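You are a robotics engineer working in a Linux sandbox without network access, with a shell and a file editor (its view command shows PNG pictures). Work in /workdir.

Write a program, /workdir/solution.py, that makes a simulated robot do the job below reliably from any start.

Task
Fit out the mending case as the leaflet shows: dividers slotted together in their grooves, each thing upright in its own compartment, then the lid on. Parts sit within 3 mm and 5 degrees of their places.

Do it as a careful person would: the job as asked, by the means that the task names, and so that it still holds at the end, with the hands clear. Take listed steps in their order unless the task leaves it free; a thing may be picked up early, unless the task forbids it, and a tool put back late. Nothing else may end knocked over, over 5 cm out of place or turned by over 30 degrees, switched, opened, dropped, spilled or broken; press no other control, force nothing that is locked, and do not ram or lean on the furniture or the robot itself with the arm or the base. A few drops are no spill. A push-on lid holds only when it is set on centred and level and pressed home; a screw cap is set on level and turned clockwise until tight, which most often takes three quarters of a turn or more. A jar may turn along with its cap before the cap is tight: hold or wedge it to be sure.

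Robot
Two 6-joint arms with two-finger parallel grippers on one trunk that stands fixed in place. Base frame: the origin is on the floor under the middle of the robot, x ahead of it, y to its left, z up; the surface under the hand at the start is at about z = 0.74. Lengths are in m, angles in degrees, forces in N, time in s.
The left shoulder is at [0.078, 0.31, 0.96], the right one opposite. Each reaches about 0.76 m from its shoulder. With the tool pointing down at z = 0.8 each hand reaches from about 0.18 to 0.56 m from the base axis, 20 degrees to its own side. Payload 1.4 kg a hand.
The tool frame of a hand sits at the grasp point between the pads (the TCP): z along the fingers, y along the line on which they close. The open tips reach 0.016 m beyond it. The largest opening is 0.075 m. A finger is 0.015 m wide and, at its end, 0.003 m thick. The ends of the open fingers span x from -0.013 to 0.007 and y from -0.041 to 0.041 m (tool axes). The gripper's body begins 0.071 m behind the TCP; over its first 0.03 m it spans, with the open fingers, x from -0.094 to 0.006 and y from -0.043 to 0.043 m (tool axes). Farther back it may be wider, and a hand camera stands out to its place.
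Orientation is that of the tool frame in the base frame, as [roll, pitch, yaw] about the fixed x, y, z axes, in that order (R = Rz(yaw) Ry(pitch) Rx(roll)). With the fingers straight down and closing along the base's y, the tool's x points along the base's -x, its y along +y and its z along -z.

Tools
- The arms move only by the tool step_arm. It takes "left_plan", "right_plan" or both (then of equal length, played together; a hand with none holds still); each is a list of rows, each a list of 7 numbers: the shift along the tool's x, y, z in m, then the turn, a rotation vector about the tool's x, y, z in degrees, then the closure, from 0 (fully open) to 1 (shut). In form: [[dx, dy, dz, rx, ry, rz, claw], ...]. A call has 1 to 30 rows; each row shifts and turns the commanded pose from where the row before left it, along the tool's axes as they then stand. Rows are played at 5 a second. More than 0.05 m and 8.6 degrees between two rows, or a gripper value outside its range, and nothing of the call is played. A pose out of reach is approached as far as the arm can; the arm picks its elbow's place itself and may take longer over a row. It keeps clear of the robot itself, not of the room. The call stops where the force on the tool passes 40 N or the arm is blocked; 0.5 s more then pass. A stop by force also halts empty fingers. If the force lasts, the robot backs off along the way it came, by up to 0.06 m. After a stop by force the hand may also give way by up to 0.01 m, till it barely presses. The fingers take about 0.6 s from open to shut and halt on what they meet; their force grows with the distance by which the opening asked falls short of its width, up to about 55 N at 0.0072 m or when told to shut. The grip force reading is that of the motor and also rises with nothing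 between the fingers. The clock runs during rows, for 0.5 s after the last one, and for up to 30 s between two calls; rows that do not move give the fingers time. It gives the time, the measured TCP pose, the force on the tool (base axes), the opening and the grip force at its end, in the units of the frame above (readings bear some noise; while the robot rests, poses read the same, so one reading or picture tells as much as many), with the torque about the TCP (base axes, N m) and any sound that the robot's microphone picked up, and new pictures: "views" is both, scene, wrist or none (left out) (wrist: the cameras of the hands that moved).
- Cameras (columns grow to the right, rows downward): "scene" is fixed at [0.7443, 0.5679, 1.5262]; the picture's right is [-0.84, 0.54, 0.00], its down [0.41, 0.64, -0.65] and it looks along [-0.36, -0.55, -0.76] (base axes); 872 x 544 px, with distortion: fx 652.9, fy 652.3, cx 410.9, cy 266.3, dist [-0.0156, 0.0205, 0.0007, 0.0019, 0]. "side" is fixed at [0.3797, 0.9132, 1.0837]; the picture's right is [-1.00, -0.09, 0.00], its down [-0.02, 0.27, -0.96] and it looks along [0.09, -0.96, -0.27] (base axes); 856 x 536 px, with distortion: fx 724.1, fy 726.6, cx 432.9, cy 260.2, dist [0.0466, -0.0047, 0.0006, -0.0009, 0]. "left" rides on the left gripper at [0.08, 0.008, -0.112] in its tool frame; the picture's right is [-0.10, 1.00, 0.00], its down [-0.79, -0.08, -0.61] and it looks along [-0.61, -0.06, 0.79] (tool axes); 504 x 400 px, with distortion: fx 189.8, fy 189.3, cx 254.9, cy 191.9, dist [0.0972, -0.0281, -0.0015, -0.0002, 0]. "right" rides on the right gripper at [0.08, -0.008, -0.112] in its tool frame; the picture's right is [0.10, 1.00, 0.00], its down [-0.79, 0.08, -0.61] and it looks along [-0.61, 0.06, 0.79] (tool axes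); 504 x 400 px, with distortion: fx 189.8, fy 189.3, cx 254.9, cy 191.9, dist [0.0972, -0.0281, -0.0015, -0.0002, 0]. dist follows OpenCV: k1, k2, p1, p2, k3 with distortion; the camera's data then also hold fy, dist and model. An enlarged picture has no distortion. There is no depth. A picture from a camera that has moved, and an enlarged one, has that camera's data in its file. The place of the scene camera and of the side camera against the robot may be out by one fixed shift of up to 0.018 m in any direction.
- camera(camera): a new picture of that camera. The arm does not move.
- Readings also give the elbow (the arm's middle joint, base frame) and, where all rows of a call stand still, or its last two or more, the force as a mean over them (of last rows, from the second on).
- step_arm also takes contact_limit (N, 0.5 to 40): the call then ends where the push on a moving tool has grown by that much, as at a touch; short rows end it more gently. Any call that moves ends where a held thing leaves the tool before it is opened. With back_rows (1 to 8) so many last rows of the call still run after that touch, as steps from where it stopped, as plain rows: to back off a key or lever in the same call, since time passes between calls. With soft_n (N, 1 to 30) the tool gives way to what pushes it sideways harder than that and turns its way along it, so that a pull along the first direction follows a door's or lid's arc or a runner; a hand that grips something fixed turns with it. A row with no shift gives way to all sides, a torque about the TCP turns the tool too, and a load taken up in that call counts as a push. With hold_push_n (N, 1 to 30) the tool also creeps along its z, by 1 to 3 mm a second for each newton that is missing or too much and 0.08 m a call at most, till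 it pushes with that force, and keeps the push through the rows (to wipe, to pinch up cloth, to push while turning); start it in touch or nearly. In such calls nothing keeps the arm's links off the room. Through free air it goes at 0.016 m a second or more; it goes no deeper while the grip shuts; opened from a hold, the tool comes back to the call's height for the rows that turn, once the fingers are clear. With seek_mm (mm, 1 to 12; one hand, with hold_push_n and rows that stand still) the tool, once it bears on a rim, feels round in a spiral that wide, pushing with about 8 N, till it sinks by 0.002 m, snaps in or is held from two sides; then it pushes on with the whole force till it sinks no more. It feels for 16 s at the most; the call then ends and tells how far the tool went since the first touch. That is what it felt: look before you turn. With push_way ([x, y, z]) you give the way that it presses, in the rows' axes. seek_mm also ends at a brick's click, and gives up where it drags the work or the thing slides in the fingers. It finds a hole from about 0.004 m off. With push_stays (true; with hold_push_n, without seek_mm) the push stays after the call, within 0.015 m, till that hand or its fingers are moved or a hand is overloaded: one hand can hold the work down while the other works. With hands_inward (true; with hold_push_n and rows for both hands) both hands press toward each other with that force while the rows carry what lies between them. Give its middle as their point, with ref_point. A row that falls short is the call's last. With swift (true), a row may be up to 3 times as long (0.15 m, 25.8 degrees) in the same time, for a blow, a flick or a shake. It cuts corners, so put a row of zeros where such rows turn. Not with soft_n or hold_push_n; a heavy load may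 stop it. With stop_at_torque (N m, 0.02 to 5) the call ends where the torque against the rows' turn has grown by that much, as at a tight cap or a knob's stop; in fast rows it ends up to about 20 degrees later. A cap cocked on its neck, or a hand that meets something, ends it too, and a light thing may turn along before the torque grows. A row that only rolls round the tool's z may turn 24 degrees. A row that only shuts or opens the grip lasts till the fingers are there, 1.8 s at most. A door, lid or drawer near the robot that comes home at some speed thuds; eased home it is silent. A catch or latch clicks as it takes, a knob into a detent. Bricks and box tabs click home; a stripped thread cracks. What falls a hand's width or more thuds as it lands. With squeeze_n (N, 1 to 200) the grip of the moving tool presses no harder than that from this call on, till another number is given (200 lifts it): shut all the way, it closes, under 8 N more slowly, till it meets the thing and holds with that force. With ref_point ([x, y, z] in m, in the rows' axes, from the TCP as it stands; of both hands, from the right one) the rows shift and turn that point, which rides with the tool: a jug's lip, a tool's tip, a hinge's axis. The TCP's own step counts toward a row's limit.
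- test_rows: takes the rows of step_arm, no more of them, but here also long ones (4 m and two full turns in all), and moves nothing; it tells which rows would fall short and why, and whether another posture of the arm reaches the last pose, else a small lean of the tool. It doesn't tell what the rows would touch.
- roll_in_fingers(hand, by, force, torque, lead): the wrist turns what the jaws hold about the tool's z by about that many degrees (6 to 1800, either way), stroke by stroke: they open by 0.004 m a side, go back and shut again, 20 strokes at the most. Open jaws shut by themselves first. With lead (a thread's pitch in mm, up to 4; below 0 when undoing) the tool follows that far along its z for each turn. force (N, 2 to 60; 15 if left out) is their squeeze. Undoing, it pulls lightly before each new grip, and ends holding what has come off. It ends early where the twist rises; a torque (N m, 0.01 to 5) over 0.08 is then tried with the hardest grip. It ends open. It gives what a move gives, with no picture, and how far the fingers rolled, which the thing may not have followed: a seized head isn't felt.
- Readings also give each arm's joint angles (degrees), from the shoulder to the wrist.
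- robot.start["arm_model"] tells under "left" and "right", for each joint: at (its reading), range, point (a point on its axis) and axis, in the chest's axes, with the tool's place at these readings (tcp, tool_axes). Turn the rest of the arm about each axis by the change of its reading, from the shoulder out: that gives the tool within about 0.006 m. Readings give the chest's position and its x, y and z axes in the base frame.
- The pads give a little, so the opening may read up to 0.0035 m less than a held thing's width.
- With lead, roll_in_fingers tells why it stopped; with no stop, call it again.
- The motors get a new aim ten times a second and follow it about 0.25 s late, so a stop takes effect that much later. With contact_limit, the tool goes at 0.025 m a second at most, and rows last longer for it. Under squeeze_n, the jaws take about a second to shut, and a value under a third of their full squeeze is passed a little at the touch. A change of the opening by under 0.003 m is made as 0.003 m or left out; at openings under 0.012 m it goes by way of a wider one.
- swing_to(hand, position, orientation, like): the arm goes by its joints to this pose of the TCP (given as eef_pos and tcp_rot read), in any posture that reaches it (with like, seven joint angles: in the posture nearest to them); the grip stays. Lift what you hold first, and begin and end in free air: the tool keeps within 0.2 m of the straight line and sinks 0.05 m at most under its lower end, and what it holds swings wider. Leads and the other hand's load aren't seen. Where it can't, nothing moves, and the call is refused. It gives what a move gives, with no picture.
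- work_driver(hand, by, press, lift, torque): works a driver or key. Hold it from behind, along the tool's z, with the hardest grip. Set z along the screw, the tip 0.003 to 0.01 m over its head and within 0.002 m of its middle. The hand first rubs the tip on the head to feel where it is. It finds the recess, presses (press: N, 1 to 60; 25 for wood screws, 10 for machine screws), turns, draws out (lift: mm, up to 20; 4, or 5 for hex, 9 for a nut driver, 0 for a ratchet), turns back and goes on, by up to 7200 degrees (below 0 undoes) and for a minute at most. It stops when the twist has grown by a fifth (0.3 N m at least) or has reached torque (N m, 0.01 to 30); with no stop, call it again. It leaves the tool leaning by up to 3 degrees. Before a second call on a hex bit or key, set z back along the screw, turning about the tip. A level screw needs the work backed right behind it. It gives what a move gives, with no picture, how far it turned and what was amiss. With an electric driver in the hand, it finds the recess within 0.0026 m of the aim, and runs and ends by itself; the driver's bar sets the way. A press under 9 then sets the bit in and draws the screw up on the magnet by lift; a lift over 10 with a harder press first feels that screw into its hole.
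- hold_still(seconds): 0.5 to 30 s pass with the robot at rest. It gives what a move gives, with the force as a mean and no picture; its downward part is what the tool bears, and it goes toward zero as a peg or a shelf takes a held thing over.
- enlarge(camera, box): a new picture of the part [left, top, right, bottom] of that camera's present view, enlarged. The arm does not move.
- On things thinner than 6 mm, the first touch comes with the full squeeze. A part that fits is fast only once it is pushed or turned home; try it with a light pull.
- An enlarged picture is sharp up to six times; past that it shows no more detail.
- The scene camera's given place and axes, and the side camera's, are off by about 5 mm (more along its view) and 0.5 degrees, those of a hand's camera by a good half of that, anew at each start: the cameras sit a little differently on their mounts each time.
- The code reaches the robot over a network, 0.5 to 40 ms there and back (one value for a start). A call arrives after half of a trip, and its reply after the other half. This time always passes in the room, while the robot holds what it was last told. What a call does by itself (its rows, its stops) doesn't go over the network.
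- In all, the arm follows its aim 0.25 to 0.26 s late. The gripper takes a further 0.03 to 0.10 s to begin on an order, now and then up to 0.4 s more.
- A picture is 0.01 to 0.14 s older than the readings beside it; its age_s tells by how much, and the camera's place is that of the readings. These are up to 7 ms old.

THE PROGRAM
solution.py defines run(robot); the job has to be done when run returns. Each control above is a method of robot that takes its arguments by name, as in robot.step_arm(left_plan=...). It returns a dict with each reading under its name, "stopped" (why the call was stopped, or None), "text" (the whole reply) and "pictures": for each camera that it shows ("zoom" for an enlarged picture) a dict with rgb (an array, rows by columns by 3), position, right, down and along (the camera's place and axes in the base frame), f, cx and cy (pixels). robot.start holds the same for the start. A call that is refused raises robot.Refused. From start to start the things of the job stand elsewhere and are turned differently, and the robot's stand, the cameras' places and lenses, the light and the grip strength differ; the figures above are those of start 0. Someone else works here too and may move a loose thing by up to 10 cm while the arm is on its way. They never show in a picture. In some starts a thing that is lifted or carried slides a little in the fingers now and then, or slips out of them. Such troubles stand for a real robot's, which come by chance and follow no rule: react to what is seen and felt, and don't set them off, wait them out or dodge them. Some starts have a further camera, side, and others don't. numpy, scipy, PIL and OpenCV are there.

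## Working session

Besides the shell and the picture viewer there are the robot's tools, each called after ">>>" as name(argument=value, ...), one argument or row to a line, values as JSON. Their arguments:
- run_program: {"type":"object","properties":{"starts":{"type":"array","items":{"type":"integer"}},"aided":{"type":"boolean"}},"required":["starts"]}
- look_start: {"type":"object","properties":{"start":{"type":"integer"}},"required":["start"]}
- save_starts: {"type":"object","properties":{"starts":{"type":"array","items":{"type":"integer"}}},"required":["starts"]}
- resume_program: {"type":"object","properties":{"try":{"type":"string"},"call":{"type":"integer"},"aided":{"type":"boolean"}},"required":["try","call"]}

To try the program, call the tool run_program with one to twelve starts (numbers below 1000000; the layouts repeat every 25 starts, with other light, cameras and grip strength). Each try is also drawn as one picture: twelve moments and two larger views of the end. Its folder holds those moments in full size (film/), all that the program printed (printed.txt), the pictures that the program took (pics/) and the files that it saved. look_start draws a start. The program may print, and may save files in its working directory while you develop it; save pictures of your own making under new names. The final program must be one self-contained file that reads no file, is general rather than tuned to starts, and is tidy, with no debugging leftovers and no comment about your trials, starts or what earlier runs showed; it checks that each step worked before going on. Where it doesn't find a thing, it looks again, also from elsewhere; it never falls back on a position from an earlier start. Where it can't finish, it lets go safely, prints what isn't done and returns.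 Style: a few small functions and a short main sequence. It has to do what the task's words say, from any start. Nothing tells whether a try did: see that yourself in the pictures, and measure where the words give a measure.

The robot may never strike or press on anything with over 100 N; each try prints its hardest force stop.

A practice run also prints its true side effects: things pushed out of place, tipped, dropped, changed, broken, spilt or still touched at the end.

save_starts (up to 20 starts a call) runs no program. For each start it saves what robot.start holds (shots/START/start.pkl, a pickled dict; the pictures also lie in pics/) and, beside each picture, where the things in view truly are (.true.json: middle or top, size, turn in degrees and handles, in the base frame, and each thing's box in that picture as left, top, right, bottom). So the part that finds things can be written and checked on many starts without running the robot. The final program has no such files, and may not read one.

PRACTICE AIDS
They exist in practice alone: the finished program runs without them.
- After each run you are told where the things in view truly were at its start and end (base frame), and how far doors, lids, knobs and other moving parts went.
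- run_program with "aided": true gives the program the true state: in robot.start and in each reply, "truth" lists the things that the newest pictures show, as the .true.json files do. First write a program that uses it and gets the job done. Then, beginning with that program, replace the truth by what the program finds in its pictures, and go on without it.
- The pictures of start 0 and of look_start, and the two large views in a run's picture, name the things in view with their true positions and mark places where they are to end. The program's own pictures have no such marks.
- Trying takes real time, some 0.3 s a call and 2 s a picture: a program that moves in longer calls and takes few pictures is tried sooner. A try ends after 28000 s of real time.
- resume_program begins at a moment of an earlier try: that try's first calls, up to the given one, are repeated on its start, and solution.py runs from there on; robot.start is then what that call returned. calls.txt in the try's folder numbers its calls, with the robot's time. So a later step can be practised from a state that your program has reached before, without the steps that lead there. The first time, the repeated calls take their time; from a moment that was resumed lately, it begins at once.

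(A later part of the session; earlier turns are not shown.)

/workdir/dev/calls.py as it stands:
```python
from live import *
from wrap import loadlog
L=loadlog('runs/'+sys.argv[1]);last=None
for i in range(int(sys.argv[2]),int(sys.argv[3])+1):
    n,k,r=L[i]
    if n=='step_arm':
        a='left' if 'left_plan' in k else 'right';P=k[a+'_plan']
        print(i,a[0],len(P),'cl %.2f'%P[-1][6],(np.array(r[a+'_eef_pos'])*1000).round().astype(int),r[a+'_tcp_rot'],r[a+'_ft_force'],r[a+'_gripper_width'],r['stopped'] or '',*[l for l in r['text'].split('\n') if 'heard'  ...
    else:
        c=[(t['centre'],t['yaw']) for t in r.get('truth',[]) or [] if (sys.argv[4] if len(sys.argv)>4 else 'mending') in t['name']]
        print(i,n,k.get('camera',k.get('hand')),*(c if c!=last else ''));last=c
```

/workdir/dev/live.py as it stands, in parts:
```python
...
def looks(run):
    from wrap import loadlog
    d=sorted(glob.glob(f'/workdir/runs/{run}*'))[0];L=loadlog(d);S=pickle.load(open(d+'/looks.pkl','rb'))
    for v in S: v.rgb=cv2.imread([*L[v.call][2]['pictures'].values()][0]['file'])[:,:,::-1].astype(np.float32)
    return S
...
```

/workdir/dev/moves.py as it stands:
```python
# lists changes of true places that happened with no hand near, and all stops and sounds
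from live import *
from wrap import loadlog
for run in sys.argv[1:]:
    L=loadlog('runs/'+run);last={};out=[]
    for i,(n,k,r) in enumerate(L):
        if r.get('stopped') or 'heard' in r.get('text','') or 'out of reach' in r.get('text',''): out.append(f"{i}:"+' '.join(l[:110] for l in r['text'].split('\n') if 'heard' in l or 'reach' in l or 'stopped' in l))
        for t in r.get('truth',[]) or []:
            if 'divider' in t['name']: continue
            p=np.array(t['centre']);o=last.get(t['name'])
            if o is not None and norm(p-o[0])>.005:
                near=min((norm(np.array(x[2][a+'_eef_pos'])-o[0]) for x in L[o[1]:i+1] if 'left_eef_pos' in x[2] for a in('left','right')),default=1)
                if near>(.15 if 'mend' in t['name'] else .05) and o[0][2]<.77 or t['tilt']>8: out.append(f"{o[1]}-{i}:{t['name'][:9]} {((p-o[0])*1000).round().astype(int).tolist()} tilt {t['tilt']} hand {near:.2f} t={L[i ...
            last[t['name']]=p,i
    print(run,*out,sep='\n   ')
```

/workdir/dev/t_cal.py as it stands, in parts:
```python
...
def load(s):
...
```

View /workdir/view/m.png

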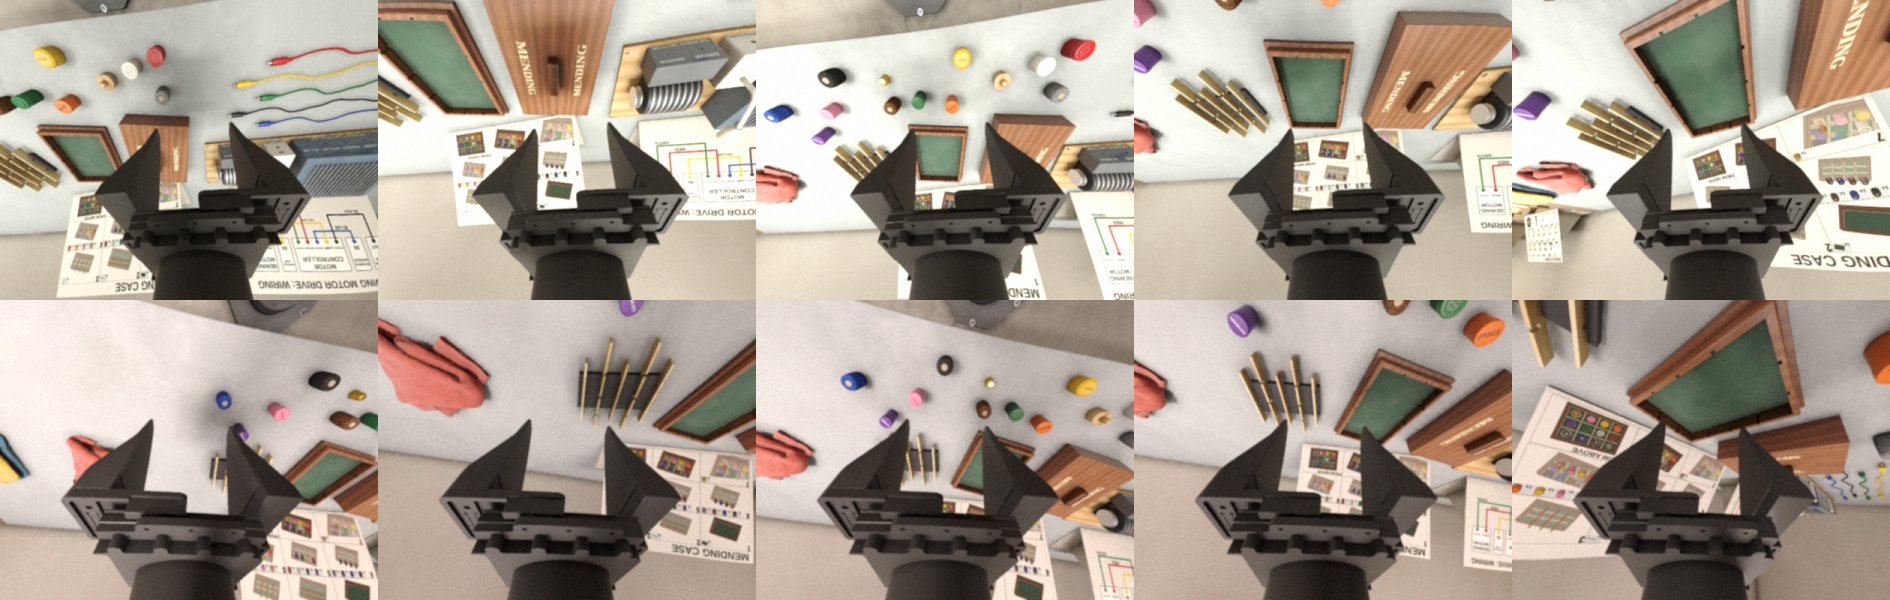

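```bash
cd /workdir && dev/py - <<'EOF'
from live import *
from wrap import loadlog
for run in('040_start321',):
    S=pickle.load(open(f'runs/{run}/looks.pkl','rb'))
    for i,v in enumerate(S[:20]): print(i,v.arm,v.call,[(t['centre'],t['yaw']) for t in v.truth if 'mend' in t['name']],v.hand.at[:3,3])
EOF
dev/py dev/moves.py $(cd runs; ls -d 040_start*) 2>&1 | cut -c1-160 | head -60; grep -B12 -A3 "checkpoint t10" runs/040_start317/notes.txt | sed 's/  */ /g' | cut -c1-130;  grep -B4 -A3 "checkpoint t21" runs/040_start318/notes.txt | sed 's/  */ /g' | cut -c1-130
```

```text
0 left 4 [([0.565, 0.09, 0.754], -8.0)] [0.38 0.4  0.95]
1 left 6 [([0.565, 0.09, 0.754], -8.0)] [0.53 0.32 0.95]
2 left 8 [([0.565, 0.09, 0.754], -8.0)] [0.35 0.14 0.95]
3 left 10 [([0.565, 0.09, 0.754], -8.0)] [0.46 0.13 0.95]
4 left 12 [([0.565, 0.09, 0.754], -8.0)] [0.53 0.09 0.89]
5 left 14 [([0.565, 0.09, 0.754], -8.0)] [0.55 0.11 0.89]
6 left 16 [([0.565, 0.09, 0.754], -8.0)] [0.42 0.14 0.94]
7 left 18 [([0.565, 0.09, 0.754], -8.0)] [0.53 0.06 0.86]
8 left 20 [([0.565, 0.09, 0.754], -8.0)] [0.52 0.07 0.87]
9 right 24 [([0.565, 0.09, 0.754], -8.0)] [ 0.37 -0.34  0.95]
10 right 26 [([0.565, 0.09, 0.754], -8.0)] [ 0.52 -0.26  0.95]
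11 right 28 [([0.565, 0.09, 0.754], -8.0)] [ 0.37 -0.08  0.94]
12 right 30 [([0.565, 0.09, 0.754], -8.0)] [ 0.47 -0.07  0.95]
13 right 32 [([0.563, 0.09, 0.754], -8.0)] [0.55 0.03 0.84]
14 right 34 [([0.524, 0.109, 0.754], -7.0)] [0.49 0.09 0.86]
15 right 36 [([0.524, 0.109, 0.754], -7.0)] [ 0.44 -0.02  0.94]
16 right 38 [([0.524, 0.109, 0.754], -7.0)] [ 0.56 -0.02  0.88]
17 right 40 [([0.524, 0.109, 0.754], -7.0)] [0.53 0.02 0.87]
18 left 44 [([0.524, 0.109, 0.754], -7.0)] [0.38 0.01 0.89]
19 right 48 [([0.524, 0.109, 0.754], -7.0)] [ 0.39 -0.27  0.89]
Traceback (most recent call last):
  File "/workdir/dev/moves.py", line 5, in <module>
    L=loadlog('runs/'+run);last={};out=[]
  File "/workdir/dev/wrap.py", line 20, in loadlog
    L=pickle.load(open(d+'/log.pkl','rb'));F={}
                  ~~~~^^^^^^^^^^^^^^^^^^^
FileNotFoundError: [Errno 2] No such file or directory: 'runs/040_start312/log.pkl'
[97] cp s9 call 267 cpu 72 real 604
[97] stow blue wool 0.73 right 30.00
[98] refit blue wool [ 0.4 3.8 -1.6] [-0. -0.005 0. ] 0.84
[99] refit blue wool [ 0.364 -0.566 0.211] [-0.001 -0.003 -0. ] 0.87
[99] grip blue wool 27.90
[100] refit case [ 0. -1.5 0.2] [0.149 0.266 0.072] 0.81
[100] load blue wool [ 0.193 -0.105 -0.288] [-0.02 -0.967 0. ] 1.00
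[100] down blue wool 0.31 0.68 29.36
[101] refit case [-0.533 0.543 0.506] [0.227 0.249 0.011] 0.84
[102] stood blue wool [ 6.4 -6.5 0. ] 0.36
[102] grip blue wool 27.50
[102] down blue wool -0.10 18.53 47.57
[102] checkpoint t10 call 291 cpu 77 real 669
[103] load blue wool [ 9.8 -0.2 1.1] [-0. -3.9 0. ] 0.97
[103] bare 81 0
[103] cp back_off
[155] review thimble [-0.885 -0.351 0. ] 0.45
[156] refit lid [ -2.3 -15.4 -1.7] [ 0.2 -0. -1.2] 0.39
[157] refit lid [-0.103 -0.657 0.473] [-0.024 0.058 0.142] 0.35
[157] grip lid 0.00
[157] checkpoint t21 call 455 cpu 139 real 1087
[157] cp back_off
[157] cp s22 call 457 cpu 139 real 1089
[165] stock case [-1.4 -2.1 -0.8] 0.50
```

```bash
cd /workdir && rm -rf runs/040_start312; dev/py dev/moves.py $(cd runs; ls -d 040_start*) 2>&1 | cut -c1-160 | head -40; dev/py dev/calls.py 040_start317 277 296 blue 2>&1 | cut -c1-220; dev/py - <<'EOF'
from live import *
S=looks('040_start317')
ims=[cv2.resize(v.rgb[:,:,::-1].astype(np.uint8),(504,400),interpolation=cv2.INTER_AREA) for v in S[100:104]]
cv2.imwrite('view/m.png',np.hstack(ims))
EOF
```

```text
040_start313
   274-275:grey darn [-48, -21, 0] tilt 0 hand 0.07 t=522.8
   276-277:grey darn [-10, -5, 0] tilt 0 hand 0.12 t=525.3
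040_start314
040_start315
040_start316
   339-340:black dar [209, 253, 51] tilt 2 hand 0.05 t=627.6
040_start317
040_start318
040_start319
040_start320
040_start321
   32-33:mending c [-39, 19, 0] tilt 0 hand 0.15 t=71.9
040_start322
040_start323
277 r 15 cl 1.00 [565  16 839] [179.3, 33.1, -141.9] [3.6, 2.6, 0.2] 0.0279 
278 camera right ([0.569, 0.007, 0.809], -91.0)
279 r 11 cl 1.00 [566  16 802] [179.7, 32.7, -141.4] [-5.9, -4.3, 0.8] 0.0279 
280 r 4 cl 1.00 [567  15 797] [179.3, 32.7, -141.6] [3.1, 2.8, -0.7] 0.0279 
281 r 2 cl 0.53 [566  14 793] [179.3, 32.5, -141.6] [1.6, 0.8, 0.1] 0.0349 
282 r 6 cl 0.53 [565  13 837] [179.3, 32.4, -141.6] [-1.4, -0.1, 0.0] 0.0349 
283 camera right ([0.571, 0.005, 0.767], -91.0)
284 enlarge right
285 r 11 cl 0.53 [559   7 797] [179.3, 33.7, -141.7] [0.8, 0.4, 0.2] 0.0349 
286 r 2 cl 1.00 [560   7 797] [179.3, 33.8, -141.7] [-1.1, -0.8, 0.3] 0.0275 
287 r 11 cl 1.00 [568  15 818] [179.3, 34.4, -141.6] [3.2, 1.7, 4.2] 0.0275 
288 r 10 cl 1.00 [569  16 817] [179.4, 35.1, -141.6] [1.7, 1.2, 6.6] 0.0275 
289 r 11 cl 1.00 [569  16 817] [179.5, 35.0, -141.6] [2.2, -0.3, 7.0] 0.0275 
290 r 11 cl 1.00 [569  16 817] [179.5, 35.3, -141.7] [2.2, 1.5, 6.0] 0.0275 
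291 r 4 cl 1.00 [569  16 816] [179.4, 35.1, -141.7] [-1.6, -1.3, 6.4] 0.0275 
292 r 11 cl 1.00 [563  10 846] [178.9, 32.5, -142.2] [-9.0, -5.2, -2.2] 0.0275 
293 r 13 cl 1.00 [384 -47 844] [178.1, 34.0, -148.1] [1.0, -0.9, 0.5] 0.0275 
294 camera right ([0.398, -0.051, 0.816], -97.0)
295 r 12 cl 1.00 [379 -50 789] [178.8, 30.4, -148.1] [-1.9, 0.0, 3.3] 0.0275 
296 r 2 cl 0.37 [377 -51 784] [178.9, 29.7, -148.0] [1.0, -0.3, 1.8] 0.0475 
```

View /workdir/view/m.png

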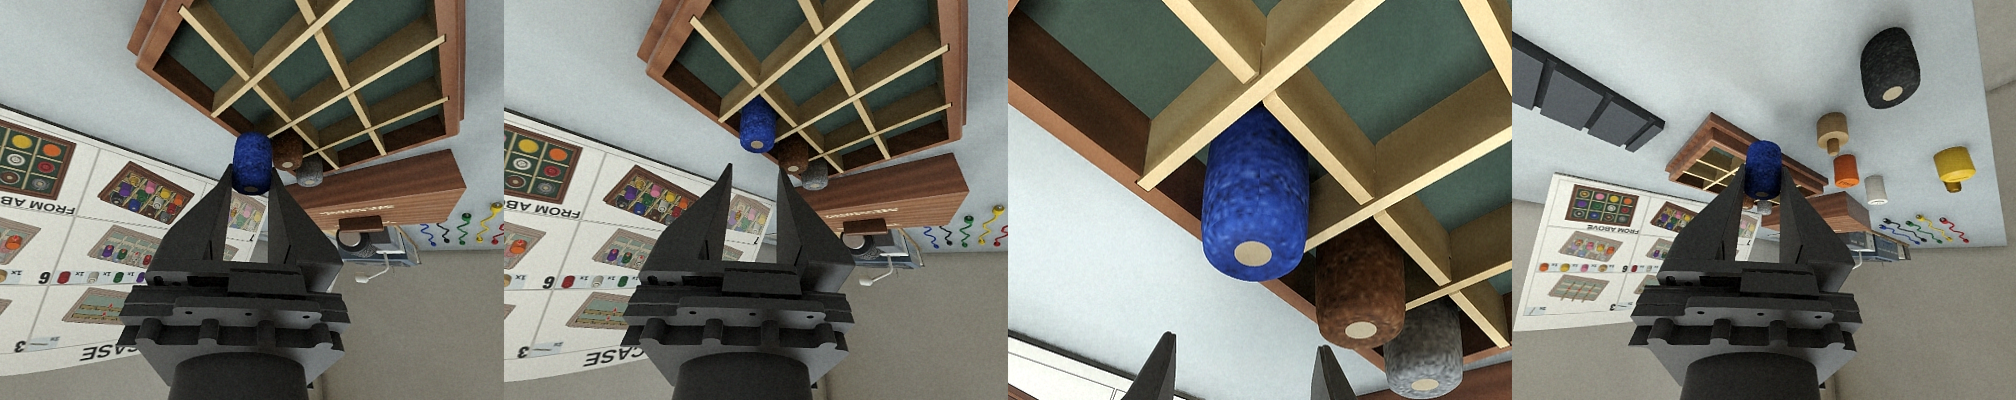

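```bash
cd /workdir && ls && ls src dev && wc -l src/*.py && cat src/e_room.py
```

```text
dev
pics
runs
shots
solution.py
src
start0
view
dev:
__pycache__
an_bias.py
an_lid.py
an_notes.py
an_stood.py
build.py
built_039.py
calls.py
col1.py
col2.py
col3.py
col4.py
col5.py
common.py
ed.py
ends.py
err1.pkl
err1.py
err2.py
err3.py
err4.pkl
err4.py
err5.py
exp0.py
fitcase.py
fitcase2.py
geo.py
kin.py
lagan.py
lib.py
live.py
measure.py
mkviews.py
mont.py
moves.py
pm.py
py
rect.py
rep.py
show.py
sol_div.py
sol_full.py
t_all.py
t_cal.py
t_find.py
t_plan.py
t_survey.py
top.py
wrap.py

src:
a_base.py
b_shapes.py
c_vision.py
d_arm.py
e_room.py
f_plan.py
g_handle.py
h_case.py
i_jobs.py
k_main.py
   73 src/a_base.py
  134 src/b_shapes.py
  358 src/c_vision.py
  204 src/d_arm.py
  179 src/e_room.py
   67 src/f_plan.py
  247 src/g_handle.py
  142 src/h_case.py
  198 src/i_jobs.py
   97 src/k_main.py
 1699 total


# ---------------------------------------------------------------- what stands where

class Room:
    """The arms, and what is known to stand where."""

    def __init__(self, robot):
        self.left, self.right = self.arms = Arm(robot, "left"), Arm(robot, "right")
        self.loose = {}  # on the table, by name
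        self.stowed = {}  # in the case, by name, with poses in the case's frame
        self.slotted = []  # the names of the dividers that have become part of the case
        self.bare = None  # on GRID: where the table is bare, but for the job's own things
        self.fresh = False  # whether all this was looked at again during the present step

    @property
    def case(self):
        return self.loose["case"]

    def bodies(self, *but):
        stowed = [body.placed(self.case.at @ body.at) for body in self.stowed.values()]
        held = [body for arm in self.arms for body in arm.held()]
        return [body for body in [*self.loose.values(), *stowed, *held] if body.name not in but]

    def body(self, name):
        return next((body for body in self.bodies() if body.name == name), None)

    def whole(self, name):
        """A loose body as one with what it holds, and the bodies apart from these."""
        inside = self.stowed if name == "case" else {}
        solids = [solid.moved(body.at) for body in inside.values() for solid in body.solids]
        return Body(name, self.loose[name].solids + solids, self.loose[name].at), self.bodies(name, *inside)

    def things(self):
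        """The small things that still stand on the table."""
        return [body for name, body in self.loose.items() if name in THINGS]

    def take(self, arm):
        """Gets the other arm out of this one's way."""
        for other in self.arms:
            if other is not arm:
                other.park()
        return arm

    def nearest(self, place):
        return min(self.arms, key=lambda arm: norm(arm.base - place))


def viewpoint(arm, target, swerve, tilt, span):
    """A pose within reach that shows the target ahead of the fingers, as nearly as can be the one asked."""
    ways = itertools.product((1, 0.7, 0.4), np.arange(0, 40, 5), np.arange(0, 0.25, 0.03))
    for share, steeper, farther in sorted(ways, key=lambda way: way[1] / 5 + way[2] / 0.03 - way[0] * 8):
        at = pointing((0, 0, 0), bearing(arm.base, target) + share * swerve * DEG, (tilt + steeper) * DEG)
        sight = arm.eye[:3, 3] + (span + farther) * np.array([-0.26, 0, 0.97])
        at[:3, 3] = target - apply(at, sight)
        if arm.spare(at) > 0.01 and at[2, 3] > TABLE + 0.11:
            return at
    raise Trouble("there is no place to look from")


def sight_case(view, guess):
    """The case as one view of an uncalibrated arm shows it, or None."""
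    for start in (guess, None):
        if start is None:
            start = next(sightings([view], CASE, [], yaw_of(guess)))
        case, found = fit([view], Body("case", CASE, start), [], (20, 20, 12, 4, 4, 5), (25, 15, 8, 4, 3, 2))
        if found > 0.6:
            return case
    return None


def adjust(room, shots):
    """Finds the joint offsets and the case's place that best explain where each camera saw the case."""
    start = room.case.at
    spread = np.concatenate([np.tile([0.7, 0.7, 0.7, 2.5, 2.5, 3], 2) * DEG, [0.1, 0.1, 1]])

    def misses(change):
        room.left.offsets, room.right.offsets, shift = np.split(change * spread, [6, 12])
        room.case.at = start @ standing(*shift, z=0)
        gaps = [inverse(room.case.at) @ arm.orient(view).at @ seen for arm, view, seen in shots]
        return np.concatenate([change, *(gap[:3, 3] / (1.2 * MM) for gap in gaps),
                               *(turn_of(gap) / (0.5, 0.5, 0.3) / DEG for gap in gaps)])

    misses(least_squares(misses, np.zeros(15)).x)


def find_eye(arm, views):
    """Finds where the camera sits on the hand, from the outline of the fingers."""
    for view in views:
        view.at = arm.eye
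    fingers = Body("hand", gripper(round(arm.width / MM))[:4], np.eye(4))
    fingers, _ = fit(views, fingers, [], (3, 3, 3, 0.15, 0.15, 0.15), (8, 4, 2), pivot=arm.eye[:3, 3])
    arm.eye = inverse(fingers.at) @ arm.eye
    for view in views:
        arm.orient(view)


def overlook(arm):
    """Views of an arm's half of the table."""
    views = []
    for x, y, tilt in ((0.37, 0.36, 0), (0.52, 0.28, 20), (0.35, 0.1, 0), (0.46, 0.09, 18)):
        arm.travel(pointing((x, y * arm.side + 0.05, TABLE + 0.21), 0, tilt * DEG))
        views.append(arm.look())
    return views


def calibrate(room):
    """Each arm looks over its half of the table, then at the case from several sides. Gives all the views."""
    views, shots = [], []
    for arm in room.arms:
        own = overlook(room.take(arm))
        arm.white = table_colour(own)
        for view in own:
            view.white = arm.white
        find_eye(arm, own)
        if "case" not in room.loose:
            room.loose["case"] = Body("case", CASE, next(sightings(own[1:], CASE, [])))
        count = len(shots)
        for swerve, tilt, span in ((0, 0, 0.24), (-45, 10, 0.25), (0, 35, 0.38), (45, 10, 0.25), (20, 25, 0.2)):
            arm.travel(viewpoint(arm, room.case.at[:3, 3], swerve, tilt, span))
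            own.append(arm.look())
            case = sight_case(own[-1], room.case.at)
            if case:
                shots.append((arm, own[-1], inverse(own[-1].at) @ case.at))
                adjust(room, shots)
        if len(shots) < count + 3:
            raise Trouble("the case was not found")
        views += [(arm, view) for view in own]
    room.case.at = standing(*room.case.at[:2, 3], wrap(yaw_of(room.case.at) + 80 * DEG, np.pi) - 80 * DEG)
    return [arm.orient(view) for arm, view in views]


def look_at(room, place, swerve=0):
    """A view from above of a place and of what is round it."""
    arm = room.take(room.nearest(place))
    arm.travel(viewpoint(arm, place, swerve, 0, 0.27))
    return arm.look()


def seek(room, views, wanted, others):
    """Finds a body's pose in the views; failing that in new ones, first of where it may be, then of the whole table."""
    last = wanted.at
    for attempt in range(5):
        body, sure = search(views, wanted.name, wanted.solids, others, 0.0 if last is None else yaw_of(last))
        note("seek", wanted.name, attempt, sure, body.at[:3, 3] if body else None)
        if sure > (0.3 if attempt < 4 else 0.2):
            return body.at
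        guess = body.at if body and (last is None or sure > 0.08) else last
        if attempt < 3 and guess is not None:
            views = views + [look_at(room, guess[:3, 3], (0, 40, -40)[attempt])]
        elif attempt < 4:
            views = [view for arm in room.arms for view in overlook(room.take(arm))]
    raise Trouble(f"the {wanted.name} was not found")


def find_missing(room, views, shapes):
    """Finds those of some bodies whose place is not known."""
    for name, solids in shapes.items():
        if not room.body(name):
            room.loose[name] = Body(name, solids, seek(room, views, Body(name, solids), room.bodies()))


def in_place(room, view):
    """Tells whether the things that a view should show well stand where they are known to."""
    for thing in room.things():
        others = room.bodies(thing.name)
        if norm(thing.at[:3, 3] - view.at[:3, 3]) < 0.3 and openness(view, thing, others) > 0.8:
            if recognise([view], thing, others, STANDING_SLACK)[1] < 0.1:
                note("gone", thing.name)
                return False
    return True


def survey(room, views):
    """Finds the lid, the rack and the things, and where the table is bare."""
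    find_missing(room, views, {"lid": LID, "rack": racked(DIVIDERS), **THINGS})
    plain = chart(views, [view.uncovered(room.bodies()) for view in views], "table", 0)
    own = np.min([norm(GRID - body.at[:2, 3]) for body in room.things()], axis=0) < 35 * MM
    room.bare = cv2.erode(((plain > 0.45) | own).astype(np.uint8), np.ones((21, 21))) > 0
```

```bash
cd /workdir && cat src/k_main.py src/i_jobs.py
```

```text
# ---------------------------------------------------------------- when something goes wrong

def lift_clear(room):
    """Empty fingers open, and the hands rise."""
    for arm in room.arms:
        if arm.closure == 1 and not arm.load:
            arm.grip(max(arm.width + 2 * FREE_GAP, 0.02))
        if arm.at[2, 3] < TABLE + 0.1:
            arm.rise(0.05, 0.008)


def put_back(room, arm):
    """Sets the load down where it was taken from."""
    room.take(arm).travel(raised(arm.source, 0.05), 0.15)
    arm.sink(arm.source)
    body = let_go(arm, OPEN_GAP)
    room.loose[body.name] = body
    arm.rise(0.06)


def back_off(room):
    """Gets the hands clear of the work and sets down what they hold, but for a divider."""
    lift_clear(room)
    for arm in room.arms:
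        if arm.load and arm.load.name in THINGS:
            stand_down(room, room.take(arm), free_spots(room, arm.load.name, np.zeros((0, 3)), arm.at[:2, 3]))
        elif arm.load and arm.load.name == "lid":
            put_back(room, arm)


def take_stock(room):
    """Looks again at where everything is."""
    views = [view for arm in room.arms for view in overlook(room.take(arm))]
    for name, body in room.loose.items():
        whole, others = room.whole(name)
        fitted, sure = confirm(views, whole.placed(levelled(whole.at)), others)
        note("stock", name, (fitted.at - body.at)[:3, 3] / MM, sure)
        body.at = fitted.at if sure > 0.3 else seek(room, views, whole, others)
    if room.stowed:
        review(room)
    find_missing(room, views, {"lid": LID, **THINGS})
    room.fresh = True


def withdraw(room):
    """Sets down whatever is still held and takes the hands away."""
    lift_clear(room)
    for arm in room.arms:
        if arm.load:
            put_back(room, arm)
    for arm in room.arms:
        arm.park()


# ---------------------------------------------------------------- the job

def to_do(room):
    """The steps of the leaflet that are not done yet, in their order, each with the part that it is about."""
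    steps = [(slot_in, name) for name in DIVIDERS] + [(stow, name) for name in THINGS] + [(shut, "lid")]
    return [(step, name) for step, name in steps if name not in [*room.slotted, *room.stowed]]


def fit_out(room):
    """Works through what is left of the leaflet."""
    if room.bare is None:
        survey(room, calibrate(room))
    else:
        back_off(room)
        take_stock(room)
    if not room.stowed:
        draw_case(room)
    for step, name in to_do(room):
        step(room, name)
        room.fresh = False


def persist(room, task, tries):
    """Tries a task until it works, so often at the most. Tells whether it did."""
    for _ in range(tries):
        try:
            task(room)
            return True
        except Exception as fault:  # whatever went wrong, the hands must still let go and get clear
            print(f"Setback: {fault}.")
    return False


def run(robot):
    room = Room(robot)
    if persist(room, fit_out, 7):
        persist(room, check_lid, 1)
    if not persist(room, withdraw, 3):
        print("The hands could not be taken clear.")
    if to_do(room):
        print("Not in place: " + ", ".join(name for _, name in to_do(room)) + ".")


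# ---------------------------------------------------------------- the steps of the leaflet

# Each thing's place in the case.
CELLS = dict(zip(THINGS, (standing(x, y, z=FLOOR) for y in (0.044, 0, -0.044) for x in (-0.072, -0.024, 0.024, 0.072))))
SHADE = 0.011  # in the fingers' shade a thing looks smaller, and so farther off, by this share


def slot_in(room, name):
    """Takes a divider from the rack into its grooves."""
    arm = room.right
    if not arm.load:
        pick_divider(room, name)
    seat = facing(arm, room.case.at, DIVIDERS[name][2])
    room.take(arm).travel(hand_for(room, arm, seat, 0.045))
    watch(room, room.left, arm.at)
    measure = functools.partial(misfit, room, arm, slack=HELD_DIVIDER_SLACK, watcher=room.left)
    measure(seat)
    work_in(room, arm, seat, RIM - FLOOR, 1.2 * MM, measure)
    let_go(arm, 6 * MM)
    room.case.solids = room.case.solids + [solid.moved(seat) for solid in DIVIDERS[name][0]]
    room.slotted.append(name)
    arm.rise(0.04)


def seat_of(room, name):
    """A thing's place in the case's frame."""
    return raised(room.stowed["stand"].at, 24 * MM) if name == "thimble" else CELLS[name]


def close_view(room, arm, seats):
    """An enlarged view of some seats in the case, whose pose is corrected on the way."""
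    wide = arm.look()
    refit_case(room, wide)
    box = list(itertools.product((-0.035, 0.035), (-0.035, 0.035), (0, 0.05)))
    view = arm.look(np.concatenate([apply(room.case.at @ seat, box) for seat in seats]))
    room.case.at = fit([wide, view], room.case, room.bodies("case"), (2, 2, 2, 1, 1, 1), (2, 1.5, 1))[0].at
    return view


def sight_stowed(room, views, name):
    """Corrects by some views where a thing stands in the case. Tells how sure that is."""
    body, others, ways = room.stowed[name], room.bodies(name), []
    for shift in np.array([(0, 0, 0), (3, 0, 0), (-3, 0, 0), (0, 3, 0), (0, -3, 0)]) * MM:
        start = body.placed(room.case.at @ pose(shift) @ body.at)
        fitted, sure = recognise(views, start, others, (4, 4, 0.2, 0.1, 0.1, 0.1), (6, 3, 1.5, 1))
        ways.append((-sure, inverse(room.case.at) @ fitted.at))
    doubt, at = cheapest(ways)
    body.at = standing(*at[:2, 3], yaw_of(at), body.at[2, 3])
    return -doubt


def off_centre(room, name):
    return norm((room.stowed[name].at - seat_of(room, name))[:2, 3])


def put_in(room, arm):
    """Stands the held thing on its seat, and takes hold of it again as long as it stands off centre."""
    name, hold = arm.load.name, inverse(arm.load.at)
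    seat = seat_of(room, name)
    heading = yaw_of(inverse(room.case.at) @ landing(room, arm, (room.case.at @ seat)[:3, 3])[1])
    seat = standing(*seat[:2, 3], heading, seat[2, 3])
    arm.travel(hand_for(room, arm, seat, 0.04))
    misfit(room, arm, seat, HELD_THING_SLACK)
    arm.load.at[:3, 3] += SHADE * (arm.eye - arm.load.at)[:3, 3]
    for attempt in range(5):
        tips = apply(seat @ inverse(arm.load.at), TIP)[2]
        height = max(-2 * MM, RIM + MM - tips)  # the fingers must open over the dividers
        arm.sink(hand_for(room, arm, seat, height + 6 * MM), 1.2 * MM)
        arm.move(hand_for(room, arm, seat, height), pace=0.004)
        note("down", name, height / MM, offsets(room, arm, seat)[:, 2].mean() / MM, apply(inverse(room.case.at) @ arm.at, TIP)[2] / MM)
        if offsets(room, arm, seat)[:, 2].mean() > height + 9 * MM:
            raise Trouble(f"the {name} does not come down in its place")
        room.stowed[name] = let_go(arm, FREE_GAP).placed(seat)
        arm.rise(0.05, 0.012)
        sure = sight_stowed(room, [close_view(room, arm, [seat])], name)
        note("stood", name, (room.stowed[name].at - seat)[:3, 3] / MM, sure)
        if sure < 0.12:
            raise Trouble(f"the {name} does not stand in its place")
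        if off_centre(room, name) < (1.6 + 0.2 * attempt) * MM:
            return
        take_again(room, arm, name, hold)
    raise Trouble(f"the {name} cannot be centred")


def take_again(room, arm, name, hold):
    """Takes hold of a thing that stands in the case. hold is the hand's pose in the thing's frame."""
    thing = room.stowed[name].placed(room.case.at @ room.stowed[name].at)
    arm.sink(thing.at @ hold, 1.2 * MM)
    take_up(room, arm, thing, GRIPS[name][1] * MM, 25)


def stow(room, name):
    """Takes a thing from the table to its place in the case, by way of the middle if one arm does not reach both."""
    place = (room.case.at @ seat_of(room, name))[:3, 3]
    if plan_carry(room, name, place)[0] > 8:
        set_aside(room, name, np.zeros((0, 3)), MIDDLE)
    cost, arm, first, _ = plan_carry(room, name, place)
    if cost == np.inf:
        raise Trouble(f"the {name} is out of reach")
    note("stow", name, cost, arm.name, np.arccos(-first[2, 2]) / DEG)
    pick_thing(room, arm, name, first)
    put_in(room, arm)


def recentre(room, name):
    """Stands a thing that has been nudged in its compartment on its seat again."""
    cost, arm, at, _ = plan_carry(room, name, (room.case.at @ seat_of(room, name))[:3, 3])
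    if cost == np.inf:
        raise Trouble(f"the {name} is out of reach")
    thing = room.stowed[name]
    thing.at = standing(*thing.at[:2, 3], yaw_of(inverse(room.case.at) @ at) + np.pi, thing.at[2, 3])
    hold = inverse(room.body(name).at) @ at
    room.take(arm).grip(GRIPS[name][1] * MM + 2 * FREE_GAP)
    arm.travel(raised(at, 0.05))
    sight_stowed(room, [close_view(room, arm, [thing.at])], name)
    take_again(room, arm, name, hold)
    put_in(room, arm)


def review(room):
    """Looks closely at the things in the case from both sides. Those that are not there count as stowed no longer."""
    views = []
    for arm in room.arms:
        room.take(arm).travel(viewpoint(arm, room.case.at[:3, 3], 0, 0, 0.22))
        for side in (-1, 1):
            view = close_view(room, arm, [standing(side * x, y) for x in (0.024, 0.072) for y in (-0.044, 0.044)])
            views.append((view, room.case.at))
    for view, case in views:
        view.move(room.case.at @ inverse(case))
    for name in list(room.stowed):
        sure = sight_stowed(room, [view for view, _ in views], name)
        note("review", name, (room.stowed[name].at - seat_of(room, name))[:3, 3] / MM, sure)
        if sure < 0.12:
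            del room.stowed[name]


def check_contents(room):
    """Makes sure that every thing is in its place before the lid hides them."""
    review(room)
    for name in THINGS:
        if name not in room.stowed:
            raise Trouble(f"the {name} is not in the case")
        if name not in ("stand", "thimble") and off_centre(room, name) > 2.3 * MM:
            recentre(room, name)


HELD_LID_SLACK = (4, 4, 4, 2, 2, 2)
LID_SEATS = standing(0, 0, 0, LEDGE), standing(0, 0, np.pi, LEDGE)


def plan_lid(room):
    """The easiest hold on the lid's handle, and the handle's width there."""
    arm, lid, ways = room.left, levelled(room.loose["lid"].at), []
    for quarter, seat, tilt in itertools.product(range(4), LID_SEATS, range(10, 46, 5)):
        hold, width = grasp(np.array([0, 0, 0.054]), quarter * np.pi / 2, tilt * DEG), (0.017, 0.06)[quarter % 2]
        ends = lid @ hold, room.case.at @ seat @ hold, room.case.at @ raised(seat, 0.04) @ hold
        cost = sum(unease(arm, at, width, []) for at in ends) + (tilt - 20) ** 2 / 600 + quarter % 2 * 0.5
        ways.append((cost + yaw_of(inverse(lid) @ room.case.at @ seat) ** 2, hold, width))
    if cheapest(ways)[0] == np.inf:
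        raise Trouble("the lid is out of reach")
    return cheapest(ways)[1:]


def lid_misfit(room, seat):
    """The lid's offsets from a seat, as the other hand's camera sees them: the lid hides the case from its own."""
    refit_load(room, room.left, [side_view(room, room.right, SLIDING_SLACK)], HELD_LID_SLACK)
    return offsets(room, room.left, seat)


def shut(room, name):
    """Sets the lid on the case and presses it home."""
    arm = room.left
    check_contents(room)
    hold, width = plan_lid(room)
    reach_for(room, arm, name, hold, min(width + 2 * OPEN_GAP, FULL_WIDTH), CASE_SLACK)
    take_up(room, arm, room.loose[name], width, 200)
    arm.rise(0.085, 0.01)
    seat = min(LID_SEATS, key=lambda seat: unease(arm, hand_for(room, arm, seat), arm.width, []))
    watch(room, room.right, hand_for(room, arm, seat, 0.07))
    side_view(room, room.right)
    arm.travel(hand_for(room, arm, seat, 0.07), 0.16)
    lid_misfit(room, seat)
    work_in(room, arm, seat, RIM - LEDGE, 2 * MM, functools.partial(lid_misfit, room))
    arm.move(hand_for(room, arm, seat, -0.04), hand_for(room, arm, seat), pace=0.008)
    room.stowed[name] = let_go(arm, OPEN_GAP).placed(seat)
    arm.rise(0.06)


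def check_lid(room):
    """Makes sure that the lid has stayed down, now that the hand is off it."""
    view, seated = side_view(room, room.right, SLIDING_SLACK), room.body("lid")
    lid, found = fit([view], seated, room.bodies("lid"), HELD_LID_SLACK, (8, 4, 2, 1.5))
    note("lid", (inverse(seated.at) @ lid.at)[:3, 3] / MM, turn_of(inverse(seated.at) @ lid.at) / DEG, found)
    if found < 0.3 or distance(lid.at, seated.at) > 3 * MM:
        del room.stowed["lid"]
        raise Trouble("the lid has not stayed in its place")
```

```bash
cd /workdir && cat dev/t_cal.py dev/live.py dev/sol_full.py dev/build.py dev/py; ls runs | tail -30; ls runs/040_start321 | head -30
```

```text
from lib import *
from col2 import bodies
import time
BASE={'left':np.array([0.06,0.3,0.96]),'right':np.array([0.06,-0.3,0.96])}
def rd(r,h): return pose(r[h+'_eef_pos'],Rotation.from_euler('xyz',r[h+'_tcp_rot'],degrees=True).as_rotvec())
def load(s):
    L=pickle.load(open(f'runs/010_start{s}/log.pkl','rb'));st=L[0][2];V={}
    for h in BASE:
        mount=inverse(rd(st,h))@given_pose(st['pictures'][h]);V[h]=[]
        for n,kw,r in L[1:]:
            if h in r['pictures']:
                v=View(r['pictures'][h]);v.read=v.at@inverse(mount);v.hand=Body('hand',gripper(75),v.read);v.h=h;V[h].append(v)
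        w=table_colour(V[h])
        for v in V[h]: v.white=w;v.mount=mount
    return st,V
if __name__=='__main__':
  ims=[]
  for s in(0,2,10,12,19,21):
    st,V=load(s);c=[t for t in truth(s) if t['name']=='mending case'][0]
    for h,k in(('left',2),('right',1)):
        t=time.time();v=V[h][k];S=sightings([v],CASE,[],2);t=time.time()-t
        print(s,h,v.white,c['centre'][:2],c['yaw'],[(a[:2,3].round(3).tolist(),round(yaw_of(a)/DEG),round(sc,2)) for a,sc in S],'%.1f'%t)
    ims+=[np.clip(v.tones[:270,:,::-1]*1.8,0,255).astype(np.uint8) for v in(V['left'][0],V['left'][3],V['right'][2])]
  cv2.imwrite('view/m.png',mont(ims,3))
# development harness: logging, checkpoints
from lib import *
import lib,traceback,time
from wrap import Log
def checkpoint(robot,room,tag,quiet=False):
    n=len(robot.log)-1
    for a in room.arms: a.robot=None
    pickle.dump(room,open(f'room_{tag}.pkl','wb'))
    for a in room.arms: a.robot=robot
    lib.note('cp' if quiet else 'checkpoint',tag,'call',n,'cpu %.0f'%time.process_time(),'real %.0f'%(time.time()-robot.t0))
def restore(robot,path):
    room=pickle.load(open('/workdir/runs/'+path,'rb'))
    for a in room.arms:
        a.robot=robot;a.__dict__.setdefault('skew',np.eye(4))
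        if not hasattr(a,'camera'): a.camera=View(start(5)['pictures'][a.name]);a.camera.at=np.eye(4)
    return room
def true(robot,word,frame='mending case'):
    T=[t for t in getattr(robot,'truth',[])];C=[t for t in T if t['name']==frame]
    if not C: return
    C=standing(*C[0]['centre'][:2],wrap(C[0]['yaw']*DEG+80*DEG,np.pi)-80*DEG)
    for t in T:
        if word in t['name']:
            p=apply(inverse(C),t['centre'])*1000
            if abs(p[0])<120 and abs(p[1])<90: print('   TRUE',t['name'],p.round(1),'yaw %.1f'%(wrap(t['yaw']*DEG-yaw_of(C),np.pi/2)/DEG),{k:v for k,v in t.items() if k not in('name','centre','yaw','box','size')})
def reanchor(robot,a):
    a.lag=np.zeros(6);a.take_in(robot.swing_to(hand=a.name,position=a.aim[:3,3].tolist(),orientation=Rotation.from_matrix(a.aim[:3,:3]).as_euler('xyz',degrees=True).tolist()))
LOOKS=[]
def record(quiet=('refit','load')):
    """Keeps for each look the view (less its picture) and the bodies as fitted after it."""
    import copy
    old=lib.Arm.look
    def look(a,*p):
        v=old(a,*p);w=copy.copy(v);w.rgb=None;w.live=v;w.call=len(a.robot.log)-1;w.truth=getattr(a.robot,'truth',None);w.arm=a.name;w.bodies=[];w.load=[];LOOKS.append(w);return v
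    lib.Arm.look=look
    def hooked(f):
        def hook(room,*a,**k):
            try: return f(room,*a,**k)
            finally:
                for w in LOOKS[-2:]:
                    if w is LOOKS[-1] or w.call==LOOKS[-1].call-1: w.at=w.live.at;w.bodies=[b.placed(b.at.copy()) for b in room.bodies()];w.load=[x.load.name for x in room.arms if x.load]
                for w in LOOKS[-8:-2]: w.live=None
        return hook
    for n in('refit','refit_load'): setattr(lib,n,hooked(getattr(lib,n)))
    n0=lib.note;F=open('notes.txt','w')
    def note(*a):
        o=sys.stdout;sys.stdout=F;n0('[%d]'%(len(LOOKS)-1),*a);sys.stdout=o
        if a[0] not in quiet and a[0]!='cp': n0(*a)
    lib.note=note
def finish(robot):
    for w in LOOKS: w.live=None
    robot.save();pickle.dump(LOOKS,open('looks.pkl','wb'));print('calls',len(robot.log),'looks',len(LOOKS),'cpu %.0f'%time.process_time(),'real %.0f'%(time.time()-robot.t0))
def looks(run):
    from wrap import loadlog
    d=sorted(glob.glob(f'/workdir/runs/{run}*'))[0];L=loadlog(d);S=pickle.load(open(d+'/looks.pkl','rb'))
    for v in S: v.rgb=cv2.imread([*L[v.call][2]['pictures'].values()][0]['file'])[:,:,::-1].astype(np.float32)
    return S
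def overlay(v,names=None,k=2,reach=None):
    names=names or [b.name for b in v.bodies]
    return draw(v,[b for b in v.bodies if b.name in names],[b for b in v.bodies if b.name not in names],k=k,reach=reach)
def versus(robot,room,body):
    """True less estimated middle of a body, in the case's frame."""
    T=robot.truth;C=[t for t in T if t['name']=='mending case']
    if not C: return None
    y=C[0]['yaw']*DEG;y+=np.pi*round(wrap(yaw_of(room.case.at)-y)/np.pi);C=standing(*C[0]['centre'][:2],y)
    c=np.concatenate([s.corners for s in body.solids]);e=apply(inverse(room.case.at)@body.at,(c.min(0)+c.max(0))/2)
    d=min((apply(inverse(C),t['centre'])-e for t in T if t['name']!='mending case'),key=norm,default=np.ones(3))
    return d/MM if norm(d)<.015 else None
def watch_misfit():
    old=lib.misfit
    def misfit(room,arm,seat,*a,**k):
        m=old(room,arm,seat,*a,**k);d=versus(arm.robot,room,arm.held()[0]);R=seat[:3,:3];n=m@R/MM
        print('  x %.1f y %.1f..%.1f z %.1f..%.1f'%(n[:,0].mean(),n[:,1].min(),n[:,1].max(),n[:,2].min(),n[:,2].max()),'' if d is None else 'true-est %s'%(d@R).round(1));return m
    lib.misfit=misfit
def hooks(robot):
    """Checkpoints after each step and at each trouble."""
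    n=[0]
    def hooked(f):
        def hook(room,*a):
            n[0]+=1;k=n[0]
            try: f(room,*a)
            except Exception as e:
                if not isinstance(e,Trouble): print(traceback.format_exc())
                print('TROUBLE',f.__name__,*[x for x in a if isinstance(x,str)],'look',len(LOOKS)-1);checkpoint(robot,room,f't{k}');raise
            lib.note('cp',f.__name__,*[x for x in a if isinstance(x,str)]);checkpoint(robot,room,f's{k}',True)
        return hook
    for name in('survey','draw_case','slot_in','stow','shut','take_stock','back_off','recentre'): setattr(lib,name,hooked(getattr(lib,name)))
import sys
sys.path.insert(0,'/workdir/dev')
from live import *
import lib
def run(robot):
    robot=Log(robot);record(('refit','load','side','landed','grip','stow','stood','aside','review','stock','seek','lid','bare','down'));hooks(robot)
    try: lib.run(robot)
    finally: finish(robot)
import glob,re
s=''.join(open(f).read() for f in sorted(glob.glob('/workdir/src/[a-y]_*.py')))
s=re.sub(r'(?m)^ *note\(.*\n','',s)
compile(s,'s','exec');open('/workdir/solution.py','w').write(s);print(len(s.split('\n')),'lines, longest',max(map(len,s.split('\n'))))
#!/bin/bash
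cd /workdir; PYTHONPATH=/workdir/dev:$PYTHONPATH exec python3 "$@"
036_start106
036_start107
036_start108
036_start113
036_start121
037_start21
038_start2
039_start200
039_start201
039_start202
039_start203
039_start204
039_start205
039_start206
039_start207
039_start208
039_start209
039_start210
039_start211
040_start313
040_start314
040_start315
040_start316
040_start317
040_start318
040_start319
040_start320
040_start321
040_start322
040_start323
calls.txt
film
film.png
log.pkl
looks.pkl
notes.txt
pics
printed.txt
room_s1.pkl
room_s10.pkl
room_s12.pkl
room_s13.pkl
room_s15.pkl
room_s3.pkl
room_s5.pkl
room_s7.pkl
room_s9.pkl
room_t11.pkl
room_t14.pkl
room_t16.pkl
room_t2.pkl
room_t4.pkl
room_t6.pkl
room_t8.pkl
solution.py
```

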